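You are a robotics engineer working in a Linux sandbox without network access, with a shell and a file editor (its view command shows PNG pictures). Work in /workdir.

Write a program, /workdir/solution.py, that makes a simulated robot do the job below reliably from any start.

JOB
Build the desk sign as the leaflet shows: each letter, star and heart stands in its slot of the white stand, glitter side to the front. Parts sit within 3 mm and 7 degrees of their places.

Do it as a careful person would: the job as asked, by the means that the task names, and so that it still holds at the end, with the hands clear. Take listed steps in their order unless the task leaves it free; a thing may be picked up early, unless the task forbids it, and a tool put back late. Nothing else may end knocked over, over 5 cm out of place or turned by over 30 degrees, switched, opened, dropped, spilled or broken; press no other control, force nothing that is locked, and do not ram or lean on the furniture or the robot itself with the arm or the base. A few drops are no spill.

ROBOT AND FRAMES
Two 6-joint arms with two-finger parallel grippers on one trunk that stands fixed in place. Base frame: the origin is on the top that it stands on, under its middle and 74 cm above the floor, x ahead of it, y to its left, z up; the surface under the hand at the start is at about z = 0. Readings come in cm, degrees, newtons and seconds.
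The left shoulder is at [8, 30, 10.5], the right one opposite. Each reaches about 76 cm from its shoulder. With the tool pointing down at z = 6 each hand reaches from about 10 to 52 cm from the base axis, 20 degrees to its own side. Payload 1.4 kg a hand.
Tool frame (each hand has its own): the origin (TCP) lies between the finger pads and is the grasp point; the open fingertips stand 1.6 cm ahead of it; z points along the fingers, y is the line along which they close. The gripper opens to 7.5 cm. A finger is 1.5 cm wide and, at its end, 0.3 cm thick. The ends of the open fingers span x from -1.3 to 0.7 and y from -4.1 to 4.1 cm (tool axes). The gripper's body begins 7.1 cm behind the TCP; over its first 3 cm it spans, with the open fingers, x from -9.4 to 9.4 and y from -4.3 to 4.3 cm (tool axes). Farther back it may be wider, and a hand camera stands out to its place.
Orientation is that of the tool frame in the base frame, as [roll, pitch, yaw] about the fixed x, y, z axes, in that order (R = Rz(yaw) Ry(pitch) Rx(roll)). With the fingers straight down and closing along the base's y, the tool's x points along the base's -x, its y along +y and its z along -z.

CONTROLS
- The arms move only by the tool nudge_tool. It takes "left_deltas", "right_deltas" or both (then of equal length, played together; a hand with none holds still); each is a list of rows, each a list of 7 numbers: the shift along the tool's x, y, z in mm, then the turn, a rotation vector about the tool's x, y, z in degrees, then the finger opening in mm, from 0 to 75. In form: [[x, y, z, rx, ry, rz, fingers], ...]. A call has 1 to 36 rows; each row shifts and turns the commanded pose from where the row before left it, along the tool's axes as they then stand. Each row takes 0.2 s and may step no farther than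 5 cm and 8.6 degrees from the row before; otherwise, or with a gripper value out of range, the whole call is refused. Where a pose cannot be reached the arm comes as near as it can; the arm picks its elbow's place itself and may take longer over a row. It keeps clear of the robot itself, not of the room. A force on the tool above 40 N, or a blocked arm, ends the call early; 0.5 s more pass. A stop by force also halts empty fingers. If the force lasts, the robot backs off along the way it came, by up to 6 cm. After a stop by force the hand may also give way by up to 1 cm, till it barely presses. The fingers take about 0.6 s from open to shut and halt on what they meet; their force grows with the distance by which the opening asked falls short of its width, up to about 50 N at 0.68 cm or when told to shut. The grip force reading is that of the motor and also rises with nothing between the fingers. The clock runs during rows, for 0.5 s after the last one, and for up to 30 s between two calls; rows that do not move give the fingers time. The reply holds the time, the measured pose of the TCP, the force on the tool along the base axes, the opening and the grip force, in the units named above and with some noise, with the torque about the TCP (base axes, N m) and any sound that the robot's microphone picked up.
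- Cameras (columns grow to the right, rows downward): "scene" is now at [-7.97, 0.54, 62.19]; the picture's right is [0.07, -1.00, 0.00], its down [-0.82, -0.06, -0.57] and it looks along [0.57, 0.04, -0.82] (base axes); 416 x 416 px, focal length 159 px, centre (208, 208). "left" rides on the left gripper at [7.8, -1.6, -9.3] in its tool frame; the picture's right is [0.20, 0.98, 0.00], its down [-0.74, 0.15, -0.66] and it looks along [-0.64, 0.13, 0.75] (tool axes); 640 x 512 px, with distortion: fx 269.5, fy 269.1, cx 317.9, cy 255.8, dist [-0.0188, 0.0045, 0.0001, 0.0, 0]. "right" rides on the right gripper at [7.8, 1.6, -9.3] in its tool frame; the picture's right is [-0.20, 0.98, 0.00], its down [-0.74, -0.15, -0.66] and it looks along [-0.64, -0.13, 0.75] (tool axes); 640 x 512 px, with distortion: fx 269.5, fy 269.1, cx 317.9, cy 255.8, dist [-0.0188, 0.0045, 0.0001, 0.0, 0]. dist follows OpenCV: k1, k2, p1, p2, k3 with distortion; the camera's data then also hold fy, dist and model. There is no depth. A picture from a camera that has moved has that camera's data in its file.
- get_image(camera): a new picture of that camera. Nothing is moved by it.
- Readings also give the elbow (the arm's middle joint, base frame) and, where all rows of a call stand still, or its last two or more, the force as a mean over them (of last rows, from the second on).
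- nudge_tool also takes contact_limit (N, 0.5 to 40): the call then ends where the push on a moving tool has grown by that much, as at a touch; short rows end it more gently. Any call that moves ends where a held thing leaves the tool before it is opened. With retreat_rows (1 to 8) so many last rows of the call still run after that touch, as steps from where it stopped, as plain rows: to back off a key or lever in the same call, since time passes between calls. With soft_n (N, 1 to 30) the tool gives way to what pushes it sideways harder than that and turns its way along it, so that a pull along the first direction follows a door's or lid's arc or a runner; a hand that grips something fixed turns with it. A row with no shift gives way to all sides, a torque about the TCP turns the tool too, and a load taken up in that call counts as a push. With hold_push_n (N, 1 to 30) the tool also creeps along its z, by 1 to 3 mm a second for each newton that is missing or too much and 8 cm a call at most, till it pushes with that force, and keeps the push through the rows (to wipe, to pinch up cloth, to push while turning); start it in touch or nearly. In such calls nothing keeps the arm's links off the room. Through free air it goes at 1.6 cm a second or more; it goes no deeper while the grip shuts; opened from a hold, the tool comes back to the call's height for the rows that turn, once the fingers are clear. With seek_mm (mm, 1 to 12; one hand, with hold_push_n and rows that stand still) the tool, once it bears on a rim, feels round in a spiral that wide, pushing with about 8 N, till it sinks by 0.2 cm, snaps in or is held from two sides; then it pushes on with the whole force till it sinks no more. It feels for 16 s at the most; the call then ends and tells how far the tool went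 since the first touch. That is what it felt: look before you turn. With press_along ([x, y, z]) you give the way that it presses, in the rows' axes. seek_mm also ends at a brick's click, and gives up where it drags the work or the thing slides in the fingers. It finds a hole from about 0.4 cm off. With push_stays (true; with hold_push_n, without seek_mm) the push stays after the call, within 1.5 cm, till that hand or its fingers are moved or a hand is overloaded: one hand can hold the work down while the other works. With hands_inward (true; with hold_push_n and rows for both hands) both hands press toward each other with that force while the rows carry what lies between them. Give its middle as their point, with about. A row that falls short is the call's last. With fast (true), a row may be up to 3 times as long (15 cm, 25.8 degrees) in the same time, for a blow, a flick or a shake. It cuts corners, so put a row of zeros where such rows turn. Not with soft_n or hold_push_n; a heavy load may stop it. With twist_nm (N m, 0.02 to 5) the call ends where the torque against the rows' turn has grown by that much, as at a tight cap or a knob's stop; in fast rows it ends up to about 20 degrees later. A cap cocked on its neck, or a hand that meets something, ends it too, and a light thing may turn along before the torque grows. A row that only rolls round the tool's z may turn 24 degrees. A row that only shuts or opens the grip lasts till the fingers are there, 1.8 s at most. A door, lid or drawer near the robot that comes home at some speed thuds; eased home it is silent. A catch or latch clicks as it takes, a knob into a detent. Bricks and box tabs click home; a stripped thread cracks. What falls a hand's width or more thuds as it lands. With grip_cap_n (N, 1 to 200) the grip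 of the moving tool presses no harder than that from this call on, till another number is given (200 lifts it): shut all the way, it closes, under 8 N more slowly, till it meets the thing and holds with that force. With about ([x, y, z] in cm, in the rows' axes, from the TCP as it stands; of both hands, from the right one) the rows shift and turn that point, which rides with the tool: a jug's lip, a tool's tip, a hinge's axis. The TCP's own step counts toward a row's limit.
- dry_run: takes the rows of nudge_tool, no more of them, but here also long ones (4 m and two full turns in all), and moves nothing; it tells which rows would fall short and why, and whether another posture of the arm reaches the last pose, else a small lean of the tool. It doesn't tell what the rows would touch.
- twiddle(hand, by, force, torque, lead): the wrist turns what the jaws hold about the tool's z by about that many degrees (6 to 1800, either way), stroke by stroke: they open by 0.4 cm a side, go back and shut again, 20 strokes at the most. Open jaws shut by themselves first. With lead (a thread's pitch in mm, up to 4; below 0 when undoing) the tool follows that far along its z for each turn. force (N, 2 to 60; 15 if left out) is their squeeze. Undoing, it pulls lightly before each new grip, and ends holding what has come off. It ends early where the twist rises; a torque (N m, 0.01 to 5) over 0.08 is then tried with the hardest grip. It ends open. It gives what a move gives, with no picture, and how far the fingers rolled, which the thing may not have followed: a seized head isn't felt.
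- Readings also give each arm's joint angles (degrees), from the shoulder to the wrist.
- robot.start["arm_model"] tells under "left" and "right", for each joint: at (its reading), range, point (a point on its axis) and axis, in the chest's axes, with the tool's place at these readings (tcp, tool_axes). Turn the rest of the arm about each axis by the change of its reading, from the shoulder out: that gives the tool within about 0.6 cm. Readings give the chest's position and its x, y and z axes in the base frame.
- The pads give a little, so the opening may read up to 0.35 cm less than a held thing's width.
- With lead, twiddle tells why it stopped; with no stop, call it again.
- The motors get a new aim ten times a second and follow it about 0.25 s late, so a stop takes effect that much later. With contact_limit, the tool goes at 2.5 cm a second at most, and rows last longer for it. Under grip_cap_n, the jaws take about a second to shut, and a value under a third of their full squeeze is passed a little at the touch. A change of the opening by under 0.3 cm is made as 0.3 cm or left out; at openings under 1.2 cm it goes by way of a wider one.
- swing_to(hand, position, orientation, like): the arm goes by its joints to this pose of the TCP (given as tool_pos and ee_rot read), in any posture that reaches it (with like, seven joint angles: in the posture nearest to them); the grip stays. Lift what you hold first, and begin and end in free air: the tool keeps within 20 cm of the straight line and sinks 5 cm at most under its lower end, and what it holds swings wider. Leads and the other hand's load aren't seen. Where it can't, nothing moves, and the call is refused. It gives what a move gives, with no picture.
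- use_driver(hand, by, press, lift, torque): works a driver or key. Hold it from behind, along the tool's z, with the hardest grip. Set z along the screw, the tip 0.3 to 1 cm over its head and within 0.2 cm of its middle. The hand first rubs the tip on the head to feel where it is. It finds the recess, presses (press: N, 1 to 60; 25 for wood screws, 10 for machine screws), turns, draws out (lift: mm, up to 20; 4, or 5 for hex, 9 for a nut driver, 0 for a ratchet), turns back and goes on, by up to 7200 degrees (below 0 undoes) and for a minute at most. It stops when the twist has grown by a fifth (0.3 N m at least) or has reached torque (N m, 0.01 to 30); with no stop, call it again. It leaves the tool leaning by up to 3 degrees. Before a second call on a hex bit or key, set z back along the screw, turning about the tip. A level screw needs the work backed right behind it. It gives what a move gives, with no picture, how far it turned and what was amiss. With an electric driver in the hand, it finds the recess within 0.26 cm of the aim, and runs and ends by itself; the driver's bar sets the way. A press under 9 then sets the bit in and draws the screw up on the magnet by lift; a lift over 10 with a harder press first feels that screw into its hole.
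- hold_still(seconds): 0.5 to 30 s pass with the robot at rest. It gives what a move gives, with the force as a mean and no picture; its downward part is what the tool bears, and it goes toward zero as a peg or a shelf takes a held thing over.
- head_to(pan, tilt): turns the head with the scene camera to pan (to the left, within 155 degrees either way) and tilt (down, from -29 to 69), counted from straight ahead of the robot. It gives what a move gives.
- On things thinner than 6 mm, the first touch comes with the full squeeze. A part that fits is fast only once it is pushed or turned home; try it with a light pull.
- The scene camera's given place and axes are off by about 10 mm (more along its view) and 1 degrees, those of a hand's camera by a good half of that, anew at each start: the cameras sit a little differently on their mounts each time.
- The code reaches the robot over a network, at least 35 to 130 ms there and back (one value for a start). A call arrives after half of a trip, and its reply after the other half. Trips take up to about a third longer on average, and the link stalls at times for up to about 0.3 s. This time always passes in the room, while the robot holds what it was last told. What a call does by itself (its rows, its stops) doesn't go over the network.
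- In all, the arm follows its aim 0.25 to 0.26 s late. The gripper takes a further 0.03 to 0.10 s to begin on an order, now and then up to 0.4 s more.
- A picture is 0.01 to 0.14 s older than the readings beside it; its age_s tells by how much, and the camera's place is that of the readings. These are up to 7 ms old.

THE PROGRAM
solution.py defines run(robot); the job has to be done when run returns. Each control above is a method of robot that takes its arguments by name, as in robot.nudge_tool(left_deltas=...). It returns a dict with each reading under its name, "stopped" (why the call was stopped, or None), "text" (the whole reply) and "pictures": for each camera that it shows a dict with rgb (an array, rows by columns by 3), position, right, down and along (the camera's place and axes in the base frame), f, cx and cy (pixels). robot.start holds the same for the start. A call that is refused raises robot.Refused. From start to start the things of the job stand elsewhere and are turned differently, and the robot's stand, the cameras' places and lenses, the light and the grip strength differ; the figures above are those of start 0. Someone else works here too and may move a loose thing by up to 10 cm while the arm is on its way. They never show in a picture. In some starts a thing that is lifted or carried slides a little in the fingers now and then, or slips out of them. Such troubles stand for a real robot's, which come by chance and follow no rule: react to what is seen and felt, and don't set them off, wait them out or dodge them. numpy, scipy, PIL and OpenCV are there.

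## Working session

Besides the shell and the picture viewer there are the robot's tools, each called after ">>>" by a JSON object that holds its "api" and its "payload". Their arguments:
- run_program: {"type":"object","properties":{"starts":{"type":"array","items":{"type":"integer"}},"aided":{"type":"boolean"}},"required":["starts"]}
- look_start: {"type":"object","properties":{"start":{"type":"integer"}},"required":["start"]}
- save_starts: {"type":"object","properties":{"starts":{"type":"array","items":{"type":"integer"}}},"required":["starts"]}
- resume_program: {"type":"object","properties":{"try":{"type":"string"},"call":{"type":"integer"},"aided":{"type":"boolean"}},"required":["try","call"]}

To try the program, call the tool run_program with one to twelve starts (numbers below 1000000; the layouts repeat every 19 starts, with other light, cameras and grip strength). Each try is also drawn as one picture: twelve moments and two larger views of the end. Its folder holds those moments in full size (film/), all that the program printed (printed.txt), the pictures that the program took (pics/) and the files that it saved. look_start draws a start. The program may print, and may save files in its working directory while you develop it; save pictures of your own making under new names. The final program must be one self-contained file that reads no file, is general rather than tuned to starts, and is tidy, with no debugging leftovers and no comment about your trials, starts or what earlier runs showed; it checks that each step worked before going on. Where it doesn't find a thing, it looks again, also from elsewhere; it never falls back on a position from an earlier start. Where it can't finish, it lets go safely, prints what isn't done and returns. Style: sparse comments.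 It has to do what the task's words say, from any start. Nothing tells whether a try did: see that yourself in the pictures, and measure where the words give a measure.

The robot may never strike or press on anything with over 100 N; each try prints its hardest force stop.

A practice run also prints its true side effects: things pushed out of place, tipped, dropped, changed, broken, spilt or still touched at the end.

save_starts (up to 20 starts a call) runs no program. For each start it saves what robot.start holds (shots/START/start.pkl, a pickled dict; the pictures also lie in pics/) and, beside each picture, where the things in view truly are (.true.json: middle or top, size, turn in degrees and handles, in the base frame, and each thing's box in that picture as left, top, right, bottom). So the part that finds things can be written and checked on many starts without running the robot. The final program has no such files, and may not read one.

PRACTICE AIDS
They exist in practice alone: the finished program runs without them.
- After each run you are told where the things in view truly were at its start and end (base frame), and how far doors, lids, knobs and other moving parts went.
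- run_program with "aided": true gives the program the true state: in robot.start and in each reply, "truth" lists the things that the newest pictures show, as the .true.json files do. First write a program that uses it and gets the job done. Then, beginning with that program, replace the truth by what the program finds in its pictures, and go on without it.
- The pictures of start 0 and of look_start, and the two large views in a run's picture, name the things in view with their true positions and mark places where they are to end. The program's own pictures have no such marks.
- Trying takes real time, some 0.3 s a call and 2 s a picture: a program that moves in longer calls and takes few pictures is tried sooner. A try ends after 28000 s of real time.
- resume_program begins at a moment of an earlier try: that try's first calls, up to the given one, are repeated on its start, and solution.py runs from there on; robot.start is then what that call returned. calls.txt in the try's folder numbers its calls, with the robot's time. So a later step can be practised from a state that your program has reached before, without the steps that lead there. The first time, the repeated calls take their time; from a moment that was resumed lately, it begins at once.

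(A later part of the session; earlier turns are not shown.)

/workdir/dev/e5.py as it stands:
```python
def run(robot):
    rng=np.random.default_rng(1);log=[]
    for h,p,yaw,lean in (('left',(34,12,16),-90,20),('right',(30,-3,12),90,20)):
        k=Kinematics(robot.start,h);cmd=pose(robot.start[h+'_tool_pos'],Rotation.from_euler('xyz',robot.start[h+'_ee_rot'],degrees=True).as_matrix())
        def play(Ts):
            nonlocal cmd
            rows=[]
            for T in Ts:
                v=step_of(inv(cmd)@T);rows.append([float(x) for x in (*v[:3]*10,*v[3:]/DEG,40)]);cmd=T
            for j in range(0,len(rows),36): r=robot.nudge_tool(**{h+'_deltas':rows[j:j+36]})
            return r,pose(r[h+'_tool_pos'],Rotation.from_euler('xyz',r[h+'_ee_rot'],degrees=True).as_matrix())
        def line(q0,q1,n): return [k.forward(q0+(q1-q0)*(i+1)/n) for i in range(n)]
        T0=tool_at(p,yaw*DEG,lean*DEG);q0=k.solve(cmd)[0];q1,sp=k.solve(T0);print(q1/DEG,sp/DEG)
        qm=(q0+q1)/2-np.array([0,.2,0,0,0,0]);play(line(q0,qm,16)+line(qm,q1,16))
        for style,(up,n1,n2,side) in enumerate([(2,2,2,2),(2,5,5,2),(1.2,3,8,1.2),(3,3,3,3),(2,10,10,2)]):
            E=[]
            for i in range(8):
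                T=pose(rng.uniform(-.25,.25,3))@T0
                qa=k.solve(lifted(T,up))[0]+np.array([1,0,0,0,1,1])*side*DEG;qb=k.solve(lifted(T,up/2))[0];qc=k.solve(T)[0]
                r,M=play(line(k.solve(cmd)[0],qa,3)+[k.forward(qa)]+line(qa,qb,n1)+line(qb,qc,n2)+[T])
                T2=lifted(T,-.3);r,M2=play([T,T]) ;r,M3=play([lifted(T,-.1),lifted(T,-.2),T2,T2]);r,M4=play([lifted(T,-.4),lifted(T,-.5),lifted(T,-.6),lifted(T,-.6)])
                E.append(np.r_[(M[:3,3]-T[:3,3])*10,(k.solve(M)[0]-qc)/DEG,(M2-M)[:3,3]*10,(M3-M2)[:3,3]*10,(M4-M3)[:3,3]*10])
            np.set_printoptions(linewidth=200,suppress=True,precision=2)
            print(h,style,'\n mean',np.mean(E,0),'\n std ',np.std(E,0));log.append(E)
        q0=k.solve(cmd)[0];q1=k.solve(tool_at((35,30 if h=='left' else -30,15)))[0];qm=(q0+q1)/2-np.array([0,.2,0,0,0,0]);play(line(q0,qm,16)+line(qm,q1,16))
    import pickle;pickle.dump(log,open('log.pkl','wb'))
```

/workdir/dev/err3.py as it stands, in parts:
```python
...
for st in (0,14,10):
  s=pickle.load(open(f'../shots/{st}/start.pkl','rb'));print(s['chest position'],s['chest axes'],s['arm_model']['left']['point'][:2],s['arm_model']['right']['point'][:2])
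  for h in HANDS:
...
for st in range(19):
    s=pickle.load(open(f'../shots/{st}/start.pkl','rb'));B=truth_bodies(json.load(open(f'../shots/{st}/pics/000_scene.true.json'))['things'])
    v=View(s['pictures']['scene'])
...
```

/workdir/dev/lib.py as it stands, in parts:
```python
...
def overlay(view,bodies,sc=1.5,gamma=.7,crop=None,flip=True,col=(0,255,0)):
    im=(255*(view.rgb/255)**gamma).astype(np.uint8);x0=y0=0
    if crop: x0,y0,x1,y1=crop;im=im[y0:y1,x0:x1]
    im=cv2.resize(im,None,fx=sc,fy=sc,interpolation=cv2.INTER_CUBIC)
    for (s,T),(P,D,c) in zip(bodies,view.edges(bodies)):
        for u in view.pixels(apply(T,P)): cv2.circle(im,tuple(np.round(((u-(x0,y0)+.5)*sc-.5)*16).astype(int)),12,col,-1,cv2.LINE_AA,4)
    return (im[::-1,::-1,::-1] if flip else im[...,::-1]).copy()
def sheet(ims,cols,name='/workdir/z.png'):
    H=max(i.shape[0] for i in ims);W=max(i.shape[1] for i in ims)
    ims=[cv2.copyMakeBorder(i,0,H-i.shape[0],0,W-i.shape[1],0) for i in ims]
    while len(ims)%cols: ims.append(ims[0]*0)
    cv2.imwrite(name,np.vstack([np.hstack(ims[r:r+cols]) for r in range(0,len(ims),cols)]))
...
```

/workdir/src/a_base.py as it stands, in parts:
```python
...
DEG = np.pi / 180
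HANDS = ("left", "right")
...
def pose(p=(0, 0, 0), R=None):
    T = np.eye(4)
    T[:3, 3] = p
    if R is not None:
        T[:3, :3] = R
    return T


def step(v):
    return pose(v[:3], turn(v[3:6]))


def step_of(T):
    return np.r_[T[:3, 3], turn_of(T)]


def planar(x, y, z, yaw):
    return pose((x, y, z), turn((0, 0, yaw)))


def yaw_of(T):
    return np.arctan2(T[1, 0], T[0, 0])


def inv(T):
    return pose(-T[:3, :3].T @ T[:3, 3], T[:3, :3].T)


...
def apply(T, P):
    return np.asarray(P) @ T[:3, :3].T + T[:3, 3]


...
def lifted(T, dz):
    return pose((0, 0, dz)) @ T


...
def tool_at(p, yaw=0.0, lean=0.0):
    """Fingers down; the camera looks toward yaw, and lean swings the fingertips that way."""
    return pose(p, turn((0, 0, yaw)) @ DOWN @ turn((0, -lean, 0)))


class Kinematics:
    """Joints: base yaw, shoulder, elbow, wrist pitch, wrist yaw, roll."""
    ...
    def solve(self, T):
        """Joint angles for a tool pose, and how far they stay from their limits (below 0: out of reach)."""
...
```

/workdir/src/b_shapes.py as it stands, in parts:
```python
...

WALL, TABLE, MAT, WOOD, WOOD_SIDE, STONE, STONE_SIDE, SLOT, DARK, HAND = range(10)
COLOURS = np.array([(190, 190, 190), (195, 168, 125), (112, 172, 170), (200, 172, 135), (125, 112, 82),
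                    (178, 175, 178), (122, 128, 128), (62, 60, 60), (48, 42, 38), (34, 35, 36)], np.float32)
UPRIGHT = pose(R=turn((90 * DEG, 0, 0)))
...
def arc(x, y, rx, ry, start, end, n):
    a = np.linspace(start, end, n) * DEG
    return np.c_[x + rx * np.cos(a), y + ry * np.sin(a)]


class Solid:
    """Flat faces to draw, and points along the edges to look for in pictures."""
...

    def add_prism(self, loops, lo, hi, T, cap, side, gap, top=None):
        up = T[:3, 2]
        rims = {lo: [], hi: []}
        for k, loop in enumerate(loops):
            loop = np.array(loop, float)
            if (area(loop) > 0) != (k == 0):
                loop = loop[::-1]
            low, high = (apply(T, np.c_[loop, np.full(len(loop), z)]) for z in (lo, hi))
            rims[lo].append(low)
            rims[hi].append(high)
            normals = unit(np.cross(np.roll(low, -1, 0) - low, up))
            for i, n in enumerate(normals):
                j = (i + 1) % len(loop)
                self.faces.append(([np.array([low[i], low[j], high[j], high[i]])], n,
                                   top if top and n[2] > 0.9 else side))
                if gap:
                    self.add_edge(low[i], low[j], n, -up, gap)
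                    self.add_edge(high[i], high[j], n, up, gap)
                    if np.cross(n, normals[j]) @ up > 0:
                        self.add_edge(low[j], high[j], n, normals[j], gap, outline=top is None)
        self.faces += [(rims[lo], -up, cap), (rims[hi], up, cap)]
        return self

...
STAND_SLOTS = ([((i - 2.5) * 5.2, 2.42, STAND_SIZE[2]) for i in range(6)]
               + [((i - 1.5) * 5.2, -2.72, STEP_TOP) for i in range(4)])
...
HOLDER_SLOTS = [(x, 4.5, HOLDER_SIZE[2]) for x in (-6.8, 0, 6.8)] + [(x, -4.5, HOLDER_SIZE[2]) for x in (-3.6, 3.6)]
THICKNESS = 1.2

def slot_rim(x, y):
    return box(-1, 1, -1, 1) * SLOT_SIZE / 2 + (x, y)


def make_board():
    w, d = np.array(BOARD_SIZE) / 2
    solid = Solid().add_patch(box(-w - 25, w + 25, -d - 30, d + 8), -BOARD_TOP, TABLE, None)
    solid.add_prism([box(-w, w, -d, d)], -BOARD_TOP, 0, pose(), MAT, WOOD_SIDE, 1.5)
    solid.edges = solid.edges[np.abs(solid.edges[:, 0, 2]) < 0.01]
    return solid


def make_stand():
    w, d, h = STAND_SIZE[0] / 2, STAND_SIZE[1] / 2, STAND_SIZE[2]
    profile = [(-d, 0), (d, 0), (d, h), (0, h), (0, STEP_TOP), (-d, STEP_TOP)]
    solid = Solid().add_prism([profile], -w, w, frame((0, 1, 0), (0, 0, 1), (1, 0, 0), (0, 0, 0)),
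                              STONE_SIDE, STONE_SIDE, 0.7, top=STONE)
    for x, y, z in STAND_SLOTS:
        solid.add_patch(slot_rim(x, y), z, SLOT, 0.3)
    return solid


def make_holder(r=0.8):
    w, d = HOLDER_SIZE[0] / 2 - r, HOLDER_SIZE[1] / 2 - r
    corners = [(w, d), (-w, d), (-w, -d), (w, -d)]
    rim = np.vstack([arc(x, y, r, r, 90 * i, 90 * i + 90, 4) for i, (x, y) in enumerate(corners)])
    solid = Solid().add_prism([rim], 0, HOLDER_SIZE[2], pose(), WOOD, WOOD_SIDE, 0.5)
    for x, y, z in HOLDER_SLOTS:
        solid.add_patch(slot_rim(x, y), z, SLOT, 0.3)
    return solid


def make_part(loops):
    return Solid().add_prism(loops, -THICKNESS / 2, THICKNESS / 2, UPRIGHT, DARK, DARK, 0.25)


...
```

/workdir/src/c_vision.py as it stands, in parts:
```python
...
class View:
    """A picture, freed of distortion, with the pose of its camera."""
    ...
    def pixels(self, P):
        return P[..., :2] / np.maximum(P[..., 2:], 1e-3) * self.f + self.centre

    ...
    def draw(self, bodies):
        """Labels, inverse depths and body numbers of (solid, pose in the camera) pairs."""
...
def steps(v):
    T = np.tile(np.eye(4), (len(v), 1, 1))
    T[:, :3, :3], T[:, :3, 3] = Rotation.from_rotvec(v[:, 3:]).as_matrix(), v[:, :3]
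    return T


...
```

```bash
cd /workdir; sed -n 1,8p runs/007_start0/calls.txt | cut -c1-600; ls runs/007_start0; python - <<'E'
import pickle,numpy as np
np.set_printoptions(linewidth=200,suppress=True,precision=2)
L=pickle.load(open('runs/007_start0/log.pkl','rb'))
print(np.vstack(L[:5])[:,:9])
E
```

```text
1 7.0 s nudge_tool
2 9.3 s nudge_tool
3 10.3 s nudge_tool
4 11.7 s nudge_tool
5 13.0 s nudge_tool
6 15.4 s nudge_tool
7 16.4 s nudge_tool
8 17.8 s nudge_tool
calls.txt
film
film.png
log.pkl
pics
printed.txt
solution.py
[[ 0.24 -0.55 -0.42  0.08  0.37 -0.34  0.27  0.29  0.07]
 [ 0.26 -0.36  0.18  0.05  0.37 -0.49  0.44  0.18  0.23]
 [ 0.86  0.15  2.15  0.29  0.47 -1.05  0.89  0.41  0.27]
 [ 1.06 -0.17 -0.29  0.29  0.55 -0.58  0.46  0.49  0.4 ]
 [ 0.95 -0.04  3.88  0.27  0.18 -1.07  0.82  0.43  0.42]
 [ 0.23 -0.27  2.38  0.2   0.29 -0.87  0.78  0.47  0.34]
 [ 0.88 -0.71  0.85  0.08  0.62 -0.94  0.7   0.23  0.18]
 [ 0.9  -0.83  1.8   0.08  0.56 -1.07  0.78  0.28  0.25]
 [ 0.09 -0.92  0.79  0.11  0.57 -0.87  0.79  0.52  0.35]
 [ 0.92 -1.8   1.25 -0.01  0.81 -1.25  0.86  0.37  0.21]
 [ 0.02 -1.48  2.38  0.02  0.44 -1.05  0.81  0.47  0.07]
 [ 0.72 -1.97  3.31 -0.14  0.6  -1.46  0.95  0.17 -0.11]
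 [ 0.3  -1.04  2.3   0.09  0.58 -1.21  0.99  0.45  0.19]
 [ 0.79 -1.31  5.44  0.11  0.71 -2.08  1.62  0.5   0.28]
 [ 1.04 -0.4   1.4   0.3   0.59 -1.01  0.8   0.57  0.39]
 [ 0.75 -1.85  2.73  0.05  0.73 -1.48  1.05  0.53  0.14]
 [ 0.86 -1.2   2.28  0.16  0.65 -1.27  0.92  0.53  0.14]
 [ 0.06 -0.46  5.79  0.12  0.11 -1.43  1.16  0.38  0.16]
 [ 0.54 -0.31  4.12  0.15  0.58 -1.64  1.37  0.31  0.14]
 [ 0.59 -0.38  5.94  0.12  0.4  -1.83  1.51  0.28  0.32]
 [ 0.73 -0.04  6.07  0.24  0.38 -1.82  1.47  0.37  0.05]
 [ 0.4   0.42  6.29  0.27  0.43 -1.96  1.76  0.37  0.32]
 [ 0.52  0.7   7.47  0.33  0.7  -2.55  2.32  0.39  0.35]
 [-0.02  0.55  8.19  0.36  0.19 -2.08  1.9   0.6   0.34]
 [ 0.93  0.29  4.55  0.37  0.94 -2.19  1.96  0.54  0.37]
 [ 0.98  0.23  4.9   0.2   0.61 -1.85  1.54  0.18  0.18]
 [ 0.97  0.47  5.8   0.31  1.11 -2.7   2.45  0.38  0.55]
 [ 1.47  0.16  5.94  0.35  0.92 -2.45  2.03  0.41  0.19]
 [ 0.94  0.29  5.57  0.31  0.99 -2.49  2.22  0.42  0.5 ]
 [ 1.18  0.42  7.62  0.37  0.93 -2.86  2.49  0.45  0.42]
 [ 0.24  0.01  6.72  0.2   0.89 -2.63  2.39  0.39  0.29]
 [ 0.77 -0.51  7.29  0.1   1.03 -2.92  2.48  0.24  0.17]
 [ 0.47 -1.57  8.2   0.    1.   -3.07  2.48  0.37 -0.06]
 [-0.23 -1.37  7.44  0.04  0.83 -2.71  2.3   0.49 -0.12]
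 [-0.04 -2.56  8.85 -0.15  0.81 -2.99  2.32  0.44 -0.1 ]
 [-0.01 -3.12  9.32 -0.2   1.15 -3.51  2.77  0.49 -0.16]
 [-0.28 -4.22 12.22 -0.4   0.94 -3.91  2.92  0.44 -0.29]
 [ 0.13 -4.79 10.08 -0.5   1.44 -4.04  3.01  0.37 -0.07]
 [-1.29 -4.84 11.72 -0.63  1.03 -3.91  2.99  0.31 -0.65]
 [-1.1  -5.52 12.42 -0.69  1.07 -4.1   3.07  0.38 -0.45]]
```

```bash
cd /workdir/dev; python - <<'E'
s=open('e5.py').read()
s=s.replace("v=step_of(inv(cmd)@T);rows.append([float(x) for x in (*v[:3]*10,*v[3:]/DEG,40)]);cmd=T","v=np.round(step_of(inv(cmd)@T)/U,1);rows.append([float(x) for x in (*v,40)]);cmd=cmd@step(v*U)")
s="U=np.array([.1,.1,.1,DEG,DEG,DEG])\n"+s
s=s.replace("[(2,2,2,2),(2,5,5,2),(1.2,3,8,1.2),(3,3,3,3),(2,10,10,2)]","[(2,2,2,2),(2,5,5,2),(1.2,3,8,1.2),(2,10,10,2)]")
open('e5.py','w').write(s)
E
cat ../src/a_base.py e5.py > ../solution.py
```

```text
(no output)
```

>>> {"api": "run_program", "payload": {"starts": [5], "aided": true}}

```text
start 5: the program ran to its end; ended at 515 s after 260 calls; force stops 0; side effects: none; picture: runs/008_start5/film.png
truly, at the start (base frame, cm): sign stand middle [32.0, 9.2, 3.9], turned -90.0 degrees; standing star middle [29.0, -16.7, 4.1], turned -90.0 degrees; standing v letter middle [38.0, -20.3, 4.0], turned -90.0 degrees; standing o letter middle [29.0, -23.9, 4.2], turned -90.0 degrees; standing t letter middle [29.0, 35.1, 4.0], turned 90.0 degrees; standing e letter middle [38.0, 45.5, 4.0], turned -90.0 degrees; standing star middle [38.0, 38.7, 4.1], turned -90.0 degrees; standing u letter middle [38.0, 31.9, 4.1], turned 90.0 degrees; standing s letter middle [38.0, -13.5, 4.1], turned 90.0 degrees; standing a letter middle [29.0, 42.3, 4.1], turned -90.0 degrees; standing heart middle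 [38.0, -27.1, 3.9], turned -90.0 degrees; letter holder middle [33.5, 38.7, 1.7], turned -90.0 degrees; letter holder middle [33.5, -20.3, 1.7], turned -90.0 degrees; work board middle [39.0, 9.2, 0.4], turned -90.0 degrees; sign leaflet middle [68.0, 7.6, 13.3], turned -89.0 degrees
truly, at the end (base frame, cm): sign stand middle [32.0, 9.2, 3.9], turned -90.0 degrees; standing star middle [29.0, -16.7, 4.1], turned -90.0 degrees; standing v letter middle [38.0, -20.3, 4.0], turned -90.0 degrees; standing o letter middle [29.0, -23.9, 4.2], turned -90.0 degrees; standing t letter middle [29.0, 35.1, 4.0], turned 90.0 degrees; standing e letter middle [38.0, 45.5, 4.0], turned -90.0 degrees; standing star middle [38.0, 38.7, 4.1], turned -90.0 degrees; standing u letter middle [38.0, 31.9, 4.1], turned 90.0 degrees; standing s letter middle [38.0, -13.5, 4.1], turned 90.0 degrees; standing a letter middle [29.0, 42.3, 4.1], turned -90.0 degrees; standing heart middle [38.0, -27.1, 3.9], turned -90.0 degrees; letter holder middle [33.5, 38.7, 1.7], turned -90.0 degrees; letter holder middle [33.5, -20.3, 1.7], turned -90.0 degrees; work board middle [39.0, 9.2, 0.4], turned -90.0 degrees; sign leaflet middle [68.0, 7.6, 13.3], turned -89.0 degrees
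[-30.42762511   9.17969072  85.8189228   74.55714835  17.15235455
  57.99299796] 13.442851648126084
left 0 
 mean [ 0.35  0.38  0.49  0.21  0.43 -0.64  0.68  0.29  0.37  0.    0.   -0.02 -0.34 -0.1  -3.71  0.06 -0.11 -2.93] 
 std  [0.54 0.15 1.03 0.07 0.23 0.21 0.15 0.07 0.15 0.   0.   0.04 0.46 0.21 0.99 0.47 0.3  0.56]
left 1 
 mean [ 0.24  0.02 -0.56  0.2   0.53 -0.51  0.57  0.4   0.36 -0.09  0.   -0.04 -0.19 -0.11 -3.21  0.1  -0.18 -3.2 ] 
 std  [0.36 0.43 0.92 0.12 0.22 0.25 0.22 0.13 0.16 0.03 0.   0.05 0.24 0.31 0.4  0.35 0.23 0.9 ]
left 2 
 mean [-0.08  0.19  1.02  0.15  0.31 -0.61  0.65  0.28  0.19 -0.06  0.01 -0.01 -0.05 -0.04 -3.54  0.2  -0.2  -2.98] 
 std  [0.33 0.24 1.37 0.05 0.28 0.16 0.17 0.09 0.15 0.05 0.03 0.03 0.3  0.29 0.62 0.32 0.29 0.74]
left 3 
 mean [-0.07 -0.07 -0.35  0.15  0.49 -0.52  0.58  0.34  0.17 -0.02  0.   -0.06  0.15 -0.14 -3.21  0.03  0.03 -3.04] 
 std  [0.33 0.35 1.23 0.1  0.25 0.22 0.15 0.16 0.11 0.04 0.   0.05 0.29 0.16 0.86 0.26 0.31 0.94]
[ 46.67  12.85  90.81  61.51 -13.57 -41.56] 26.494502330382783
right 0 
 mean [-0.24 -0.35  1.69  0.18 -0.02 -0.38  0.42  0.49  0.42  0.   -0.04 -0.05  0.34 -0.04 -2.88 -0.11 -0.15 -2.8 ] 
 std  [0.4  0.6  1.93 0.11 0.27 0.27 0.21 0.1  0.1  0.   0.05 0.05 0.6  0.61 1.11 0.15 0.22 0.84]
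right 1 
 mean [ 0.11 -0.64  0.95  0.16  0.08 -0.35  0.4   0.57  0.31 -0.03 -0.03 -0.05 -0.12 -0.17 -3.04  0.21  0.19 -2.82] 
 std  [0.3  0.24 2.02 0.06 0.29 0.24 0.19 0.11 0.13 0.04 0.07 0.07 0.29 0.2  0.63 0.46 0.48 0.8 ]
right 2 
 mean [-0.22 -0.23  1.34  0.2   0.01 -0.34  0.37  0.49  0.34 -0.01 -0.05 -0.04  0.13  0.11 -2.54 -0.14 -0.29 -3.35] 
 std  [0.48 0.35 1.37 0.07 0.19 0.23 0.25 0.08 0.1  0.03 0.05 0.05 0.37 0.31 0.52 0.32 0.44 0.66]
right 3 
 mean [-0.28 -0.56  2.08  0.24 -0.09 -0.39  0.48  0.64  0.32  0.01 -0.04 -0.07  0.32 -0.   -2.89  0.04 -0.15 -3.01] 
 std  [0.21 0.18 1.27 0.09 0.13 0.2  0.17 0.18 0.07 0.03 0.05 0.04 0.36 0.34 0.55 0.19 0.32 0.63]
```

```bash
cd /workdir; python - <<'E'
s=open('src/b_shapes.py').read()
s=s.replace('''SLOT, DARK, HAND = range(10)''','''SLOT, DARK, GOLD, RED, BLUE = range(12)''')
s=s.replace('''(62, 60, 60), (48, 42, 38), (34, 35, 36)], np.float32)''','''(62, 60, 60), (50, 47, 47),
                    (80, 60, 22), (72, 22, 22), (42, 46, 85)], np.float32)''')
s=s.replace("def add_prism(self, loops, lo, hi, T, cap, side, gap, top=None):","def add_prism(self, loops, lo, hi, T, cap, side, gap, top=None):")
s=s.replace("self.faces += [(rims[lo], -up, cap), (rims[hi], up, cap)]","self.faces += [(rims[lo], -up, side), (rims[hi], up, cap)]")
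s=s.replace('''def make_part(loops):
    return Solid().add_prism(loops, -THICKNESS / 2, THICKNESS / 2, UPRIGHT, DARK, DARK, 0.25)
''','''def make_part(name):
    outline, *holes = OUTLINES[name.split()[-1]]
    colour = {"red star": RED, "heart": RED, "blue star": BLUE}.get(name, GOLD)
    loops = [np.vstack([mirrored(FOOT[::-1])[::-1], outline]), *holes]
    return Solid().add_prism(loops, -THICKNESS / 2, THICKNESS / 2, UPRIGHT, colour, DARK, 0.25)
''')
s=s.replace('''def slot_rim(x, y):''','''
def mirrored(half):
    half = np.array(half, float)
    return np.vstack([half, half[half[:, 0] > 0][::-1] * (-1, 1)])


# Parts are seen from the front, with the origin under the middle of the tab.
BAR = 1.68
FOOT = [(1.1, 0), (1.1, 1.37), (1.75, 1.37), (1.75, BAR)]
OUTLINES = {
    "star": [mirrored([(1.29, BAR), (1.02, 3.17), (2.12, 4.19), (0.6, 4.32), (0, 5.75)]),
             mirrored([(1.05, BAR), (0, 2.42)])],
    "heart": [mirrored([(0.53, BAR), (1.09, 2.16), (1.59, 2.76), (1.93, 3.39), (2.05, 4.07), (1.9, 4.74),
                        (1.58, 5.14), (1.08, 5.3), (0.53, 5.14), (0.22, 4.9), (0, 4.47)])],
    "A": [mirrored([(2.2, BAR), (0.44, 5.52)]), mirrored([(0.55, 3.2), (0, 4.53)]),
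          mirrored([(1.22, BAR), (0.92, 2.45)])],
    "E": [[(1.33, BAR), (1.33, 2.42), (-0.46, 2.42), (-0.46, 3.24), (1.12, 3.24), (1.12, 3.98), (-0.46, 3.98),
           (-0.46, 4.77), (1.33, 4.77), (1.33, 5.52), (-1.35, 5.52), (-1.35, BAR)]],
    "O": [arc(0, 3.68, 2.11, 2.13, -70, 250, 19), arc(0, 3.7, 1.22, 1.26, 0, 337.5, 16)],
    "S": [[(0.95, BAR), (1.45, 2.05), (1.72, 2.64), (1.6, 3.2), (1.19, 3.64), (0.5, 3.97), (-0.19, 4.14),
           (-0.56, 4.32), (-0.65, 4.57), (-0.38, 4.8), (0.19, 4.87), (0.62, 4.76), (0.88, 4.45), (1.62, 4.76),
           (1.38, 5.2), (0.88, 5.51), (0.19, 5.65), (-0.5, 5.6), (-1.12, 5.26), (-1.44, 4.76), (-1.44, 4.2),
           (-1.12, 3.76), (-0.56, 3.47), (0.12, 3.3), (0.62, 3.1), (0.9, 2.76), (0.62, 2.47), (0.06, 2.37),
           (-0.5, 2.45), (-0.85, 2.7), (-0.94, 2.95), (-1.69, 2.89), (-1.62, 2.32), (-1.25, 1.89), (-0.88, BAR)]],
    "T": [mirrored([(0.44, BAR), (0.44, 4.72), (1.65, 4.72), (1.65, 5.5)])],
    "U": [mirrored([(0.8, BAR), (1.3, 2.1), (1.57, 2.85), (1.57, 5.5), (0.78, 5.5), (0.78, 3.0), (0.55, 2.58),
                    (0, 2.41)])],
    "V": [mirrored([(0.5, BAR), (1.92, 5.52), (1.03, 5.52), (0, 2.8)])],
}


def slot_rim(x, y):''')
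open('src/b_shapes.py','w').write(s)
E
cd dev; cat > t3.py <<'E'
from lib import *
out=pickle.load(open('rect.pkl','rb'));ims=[]
for name,h,j,f,C,o in sorted(out,key=lambda o:o[:3]):
    if j!=1: continue
    n={'star':'blue star' if h=='left' else 'red star','heart':'heart'}.get(name,name.upper())
    s=make_part(n);v=View(pickle.load(open(f,'rb'))['pic']);T=inv(C)@planar(*o['centre'][:2],1.3,o['yaw']*DEG)
    c=v.pixels(apply(T,(0,0,3.5))).astype(int)
    hb=[(make_holder(),inv(C)@planar(33.5,33.7 if h=='left' else -25.3,.8,-90*DEG))]
    ims.append(overlay(v,[(s,T)]+hb,3,crop=(c[0]-65,c[1]-65,c[0]+65,c[1]+65)))
    lab=v.draw([(s,T)])[0]
    for l in(DARK,GOLD,RED,BLUE):
        m=cv2.erode((lab==l).astype(np.uint8),np.ones((3,3)))>0
        if m.sum()>20: print(n,l,np.percentile(v.rgb[m],[20,50,80],axis=0).round().tolist())
sheet(ims,5)
E
python t3.py
```

```text
A 8 [[51.0, 48.0, 51.0], [70.0, 63.0, 61.0], [106.0, 92.0, 85.0]]
A 9 [[49.0, 33.0, 6.0], [60.0, 42.0, 11.0], [88.0, 68.0, 45.0]]
E 8 [[53.0, 51.0, 52.0], [63.0, 61.0, 62.0], [80.0, 78.0, 79.0]]
E 9 [[47.0, 28.0, 5.0], [58.0, 36.0, 9.0], [90.0, 67.0, 52.0]]
heart 8 [[43.0, 40.0, 42.0], [61.0, 59.0, 62.0], [73.0, 74.0, 75.0]]
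heart 10 [[35.0, 7.0, 7.0], [39.0, 9.0, 10.0], [46.0, 12.0, 13.0]]
O 8 [[42.0, 40.0, 38.0], [57.0, 54.0, 51.0], [72.0, 67.0, 65.0]]
O 9 [[33.0, 23.0, 5.0], [37.0, 27.0, 9.0], [48.0, 36.0, 16.0]]
S 8 [[16.0, 12.0, 8.0], [19.0, 16.0, 14.0], [41.0, 42.0, 43.0]]
blue star 8 [[53.0, 51.0, 56.0], [66.0, 65.0, 69.0], [81.0, 80.0, 81.0]]
blue star 11 [[18.0, 22.0, 47.0], [23.0, 27.0, 55.0], [105.0, 89.0, 75.0]]
red star 8 [[42.0, 39.0, 39.0], [55.0, 53.0, 53.0], [69.0, 64.0, 63.0]]
red star 10 [[31.0, 5.0, 5.0], [36.0, 7.0, 7.0], [45.0, 13.0, 13.0]]
T 8 [[28.0, 23.0, 16.0], [48.0, 42.0, 39.0], [127.0, 110.0, 95.0]]
U 8 [[26.0, 20.0, 13.0], [31.0, 24.0, 18.0], [79.0, 82.0, 80.0]]
V 8 [[39.0, 40.0, 39.0], [49.0, 50.0, 50.0], [61.0, 66.0, 66.0]]
V 9 [[34.0, 21.0, 5.0], [41.0, 27.0, 9.0], [84.0, 73.0, 59.0]]
```

View /workdir/z.png

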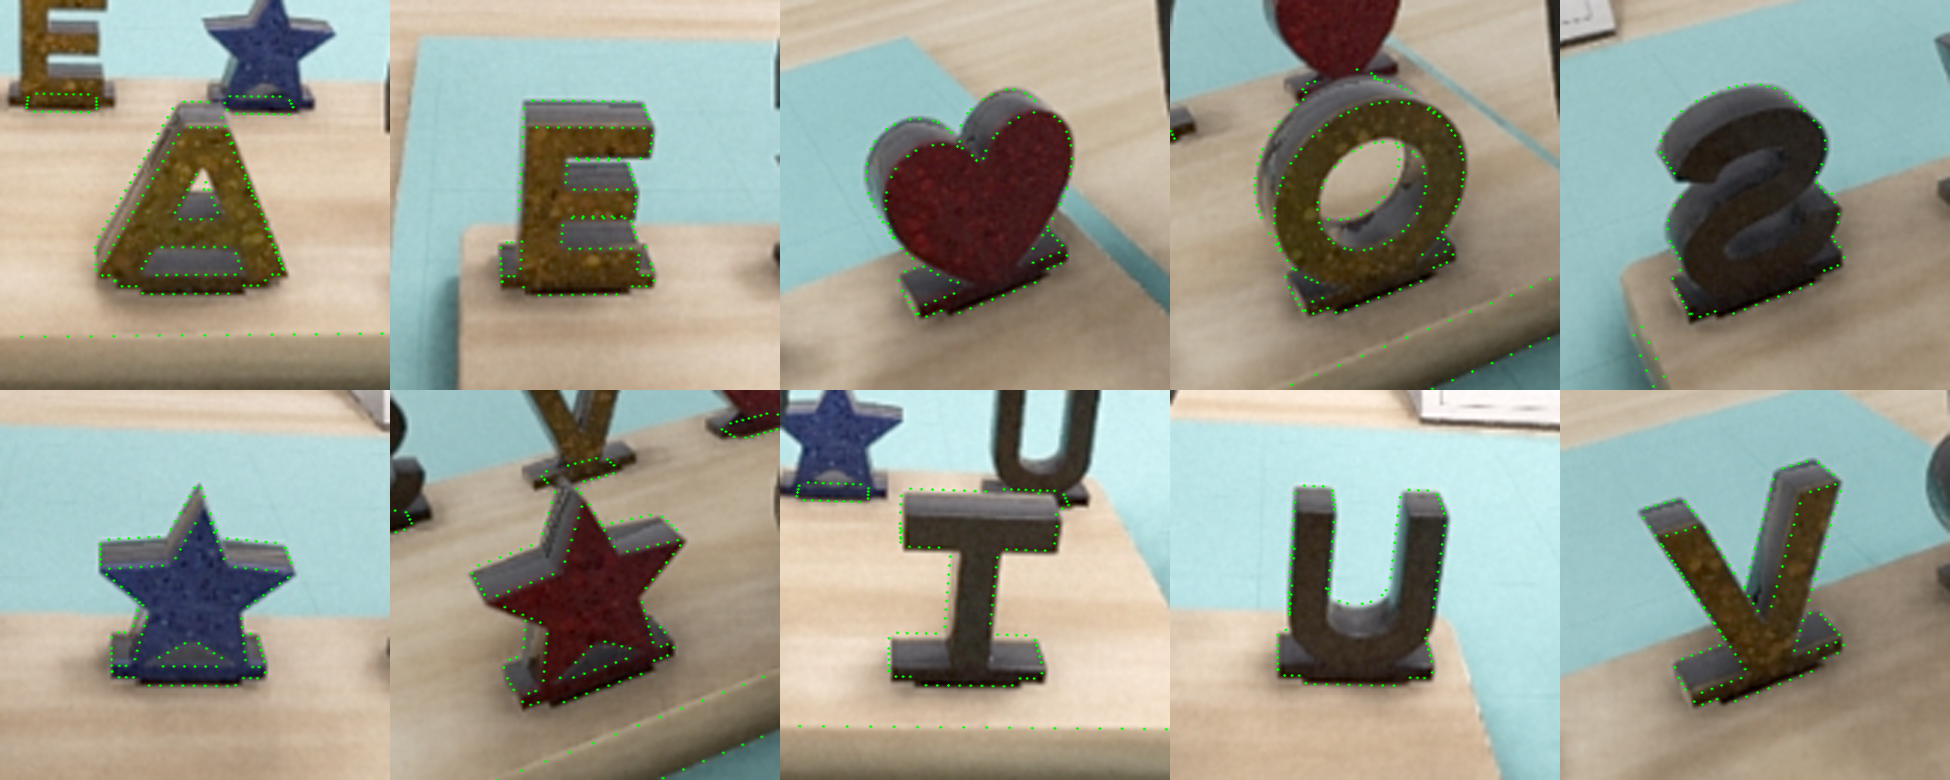

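```bash
cd /workdir; python - <<'E'
s=open('src/b_shapes.py').read()
s=s.replace("SLOT, DARK, GOLD, RED, BLUE = range(12)","SLOT, SIDE, BACK, GOLD, RED, BLUE = range(13)")
s=s.replace('''(62, 60, 60), (50, 47, 47),
                    (80, 60, 22), (72, 22, 22), (42, 46, 85)], np.float32)''','''(62, 60, 60), (54, 52, 52), (28, 23, 17),
                    (52, 36, 10), (42, 9, 9), (24, 28, 56)], np.float32)''')
s=s.replace("def add_prism(self, loops, lo, hi, T, cap, side, gap, top=None):","def add_prism(self, loops, lo, hi, T, caps, side, gap, top=None):")
s=s.replace("self.faces += [(rims[lo], -up, side), (rims[hi], up, cap)]","self.faces += [(rims[lo], -up, caps[0]), (rims[hi], up, caps[1])]")
s=s.replace("pose(), MAT, WOOD_SIDE, 1.5)","pose(), (MAT, MAT), WOOD_SIDE, 1.5)").replace("STONE_SIDE, STONE_SIDE, 0.7","(STONE_SIDE, STONE_SIDE), STONE_SIDE, 0.7").replace("pose(), WOOD, WOOD_SIDE, 0.5)","pose(), (WOOD, WOOD), WOOD_SIDE, 0.5)").replace("UPRIGHT, colour, DARK, 0.25)","UPRIGHT, (BACK, colour), SIDE, 0.25)").replace("def make_holder(r=0.8)","def make_holder(r=0.6)")
open('src/b_shapes.py','w').write(s)
E
cd dev; cat > reach.py <<'E'
from lib import *
import json
def cloud(side,width):
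    zs=[1.7,-1,-4.7,-6.2,-7.3];back=[-.55,-2.7,-6,-9.4,-9.4];th=[.3,.8,2.45,2.6,2.6];P=[]
    for z in np.linspace(1.7,-7.3,14):
        b,t=(np.interp(-z,np.negative(zs),v) for v in(back,th))
        P+=[(x,s*(width/2+y),z,0) for x in np.linspace(b,.8,int((.8-b)/1.1)+2) for y in(0,t) for s in(1,-1)]
    P+=[(x,y,-8.5,1.5) for x in np.linspace(-8.2,-.4,5) for y in np.linspace(-3.1,3.1,4)]
    P+=[(-4.4,0,z,3.5) for z in(-12,-15,-18)]+[(7.8,1.6*side,-9.3,2),(4,side,-11,2)]
    return np.array(P)
def gap(S,boxes):
    out=[]
    for T,half in boxes:
        d=np.abs(apply(inv(T),S[:,:3]))-half
        out.append((np.linalg.norm(np.maximum(d,0),axis=1)+np.minimum(d.max(1),0)-S[:,3]).min())
    return min(out)
def grasp(side,lean): 
    T=tool_at((0,0,0),side*np.pi,lean*DEG);T[:3,3]=(0,0,3.7)-T[:3,:3]@(-.4,0,.25);return T
ORDER=['V','O','T','E','red star','blue star','U','S','A','heart'];GOAL=dict(zip(['red star','V','O','T','E','blue star','U','S','A','heart'],range(10)))
LEANS=[20,25,15,30,10,5,0,-10,-20,-30,35,40]
for st in range(19):
    s=pickle.load(open(f'../shots/{st}/start.pkl','rb'));tr=json.load(open(f'../shots/{st}/pics/000_scene.true.json'))['things']
    K={h:Kinematics(s,h) for h in HANDS};P=lambda o,z:planar(*o['centre'][:2],z,o['yaw']*DEG)
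    S=[P(o,.8) for o in tr if o['name']=='sign stand'][0];bd=[P(o,.8) for o in tr if o['name']=='work board'][0]
    H=[bd@pose((x,-5.5,0)) for x in(-29.5,29.5)]
    spots=[S@pose((x,y,z-1.2)) for x,y,z in STAND_SLOTS]+[h@pose((x,y,z-1.2)) for h in H for x,y,z in HOLDER_SLOTS]
    at=dict(zip(['E','blue star','U','A','T','S','V','heart','red star','O'],range(10,20)));flip={n:int(n in'TUS') for n in at}
    fixed=[(S@pose((0,2.45,3.1)),(16,2.45,3.1)),(S@pose((0,-2.45,1.1)),(16,2.45,1.1)),(pose((0,0,-4.2)),(200,200,5))]+[(h@pose((0,0,.85)),(9.5,6.5,.85)) for h in H]
    line=[]
    for n in ORDER:
        boxes=fixed+[(spots[i]@pose((0,0,2.9)),(2.2,.6,2.9)) for m,i in at.items() if m!=n];F={}
        def cost(i,h,side,lean):
            if (i,h,side,lean) not in F:
                T=spots[i]@grasp(side,lean);sp=min(K[h].solve(lifted(T,dz))[1] for dz in(0,2.5))/DEG;c=1e3
                if sp>4:
                    C=cloud(1 if h=='right' else -1,2.0);g=gap(np.c_[apply(T,C[:,:3]),C[:,3]],boxes)
                    if g>.3: c=max(0,10-sp)*.1+max(0,.8-g)
                F[i,h,side,lean]=c
            return F[i,h,side,lean]
        def edge(a,b,fl):
            return min((cost(a,h,sd,l)+cost(b,h,sd^fl,l)+1+LEANS.index(l)*.05,h[0],l) for h in HANDS for sd in(0,1) for l in LEANS)
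        e=edge(at[n],GOAL[n],flip[n]);txt='%s%d'%e[1:]
        if e[0]>100:
            free=[i for i in range(20) if i not in at.values() or i==at[n]]
            c,i,f,e1,e2=min((e1[0]+e2[0],i,f,e1,e2) for i in free for f in(0,1) for e1,e2 in[(edge(at[n],i,f),edge(i,GOAL[n],f^flip[n]))])
            txt='%s%d>[%d]>%s%d'%(*e1[1:],i,*e2[1:])
            if c>100:
                c,i,j=min((edge(at[n],i,f)[0]+edge(i,j,g)[0]+edge(j,GOAL[n],f^g^flip[n])[0],i,j) for i in free for j in free for f in(0,1) for g in(0,1))
                txt='3steps(%d,%d)'%(i,j) if c<100 else 'NONE(pick %d place %d)'%(edge(at[n],at[n],0)[0]<100,edge(GOAL[n],GOAL[n],0)[0]<100)
        line.append(n[:3]+':'+txt);at[n]=GOAL[n]
    print(st,S[:2,3],round(yaw_of(S)/DEG),' '.join(line))
E
time python reach.py
```

```text
0 [32.   4.2] -90 V:r30 O:r20 T:l15 E:l15 red:l40 blu:l25 U:l20 S:r10 A:l0 hea:r20
1 [30.8 13.9] -34 V:l40 O:l30 T:l15 E:l15>[14]>l5 red:l15 blu:l10 U:l20 S:l25>[12]>l20 A:l15>[12]>l20 hea:r15>[18]>l20
2 [27.   9.2] -90 V:r30 O:r25 T:l15 E:l0 red:l20 blu:l10 U:l20 S:r10>[19]>r20 A:l-10 hea:r20
3 [32.   4.2] -90 V:r30 O:r20 T:l15 E:l15 red:l40 blu:l25 U:l20 S:r10 A:l0 hea:r20
4 [27.   9.2] -90 V:r30 O:r25 T:l15 E:l0 red:l20 blu:l10 U:l20 S:r10>[19]>r20 A:l-10 hea:r20
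5 [32.   9.2] -90 V:r40 O:r30 T:l15 E:l5 red:l25 blu:l15 U:l20 S:r15>[19]>r20 A:l0 hea:r20
6 [30.2  8.8] 44 V:r10 O:r15 T:l15 E:l10 red:r10>[19]>r15 blu:l10 U:l20 S:r20 A:l20 hea:r25
7 [28.6  7.7] 64 V:r10 O:r10 T:l15 E:l15 red:l20>[14]>l15 blu:l15 U:l20 S:r20 A:l20 hea:r25
8 [27.  -0.8] -90 V:r15 O:r15 T:l15 E:l20 red:r25 blu:l25 U:l0 S:r15 A:l20 hea:r15
9 [33.8 19.1] 150 V:r-10>[16]>l30 O:r-20>[19]>l20 T:l-10>[14]>l15 E:l15 red:r-10>[19]>l20 blu:l15 U:l0 S:l20 A:l20 hea:r5>[15]>l20
10 [25.6 -0.2] -81 V:r15 O:r15 T:l15 E:l15 red:r25 blu:l25 U:l0 S:r15 A:l20 hea:r15
11 [35.6  9.6] 95 V:r15 O:r20 T:l15 E:l15 red:r15>[19]>r15 blu:l15 U:l20 S:r25 A:l20 hea:r15>[18]>l25
12 [32.  19.2] -90 V:l30 O:l20 T:l15 E:l15>[0]>l15 red:l15 blu:l20>[6]>l20 U:l20 S:r15>[18]>l10 A:l-10 hea:r20
13 [32.  19.2] -90 V:l25 O:l20 T:l15 E:l15>[0]>l15 red:l15 blu:l20>[6]>l20 U:l20 S:r15>[18]>l10 A:l-10 hea:r20
14 [27.   9.2] -90 V:r30 O:r25 T:l15 E:l0 red:l20 blu:l10 U:l20 S:r10>[19]>r20 A:l-10 hea:r20
15 [27.  -0.8] -90 V:r15 O:r15 T:l15 E:l20 red:r25 blu:l25 U:l0 S:r15 A:l20 hea:r15
16 [27.   9.2] -90 V:r30 O:r25 T:l15 E:l0 red:l20 blu:l10 U:l20 S:r10>[19]>r20 A:l-10 hea:r20
17 [27.  -0.8] -90 V:r15 O:r15 T:l15 E:l20 red:r25 blu:l25 U:l0 S:r15 A:l20 hea:r15
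18 [27.  -0.8] -90 V:r15 O:r15 T:l15 E:l20 red:r25 blu:l25 U:l0 S:r15 A:l20 hea:r15
real	0m11.848s
user	0m11.986s
sys	0m0.052s
```

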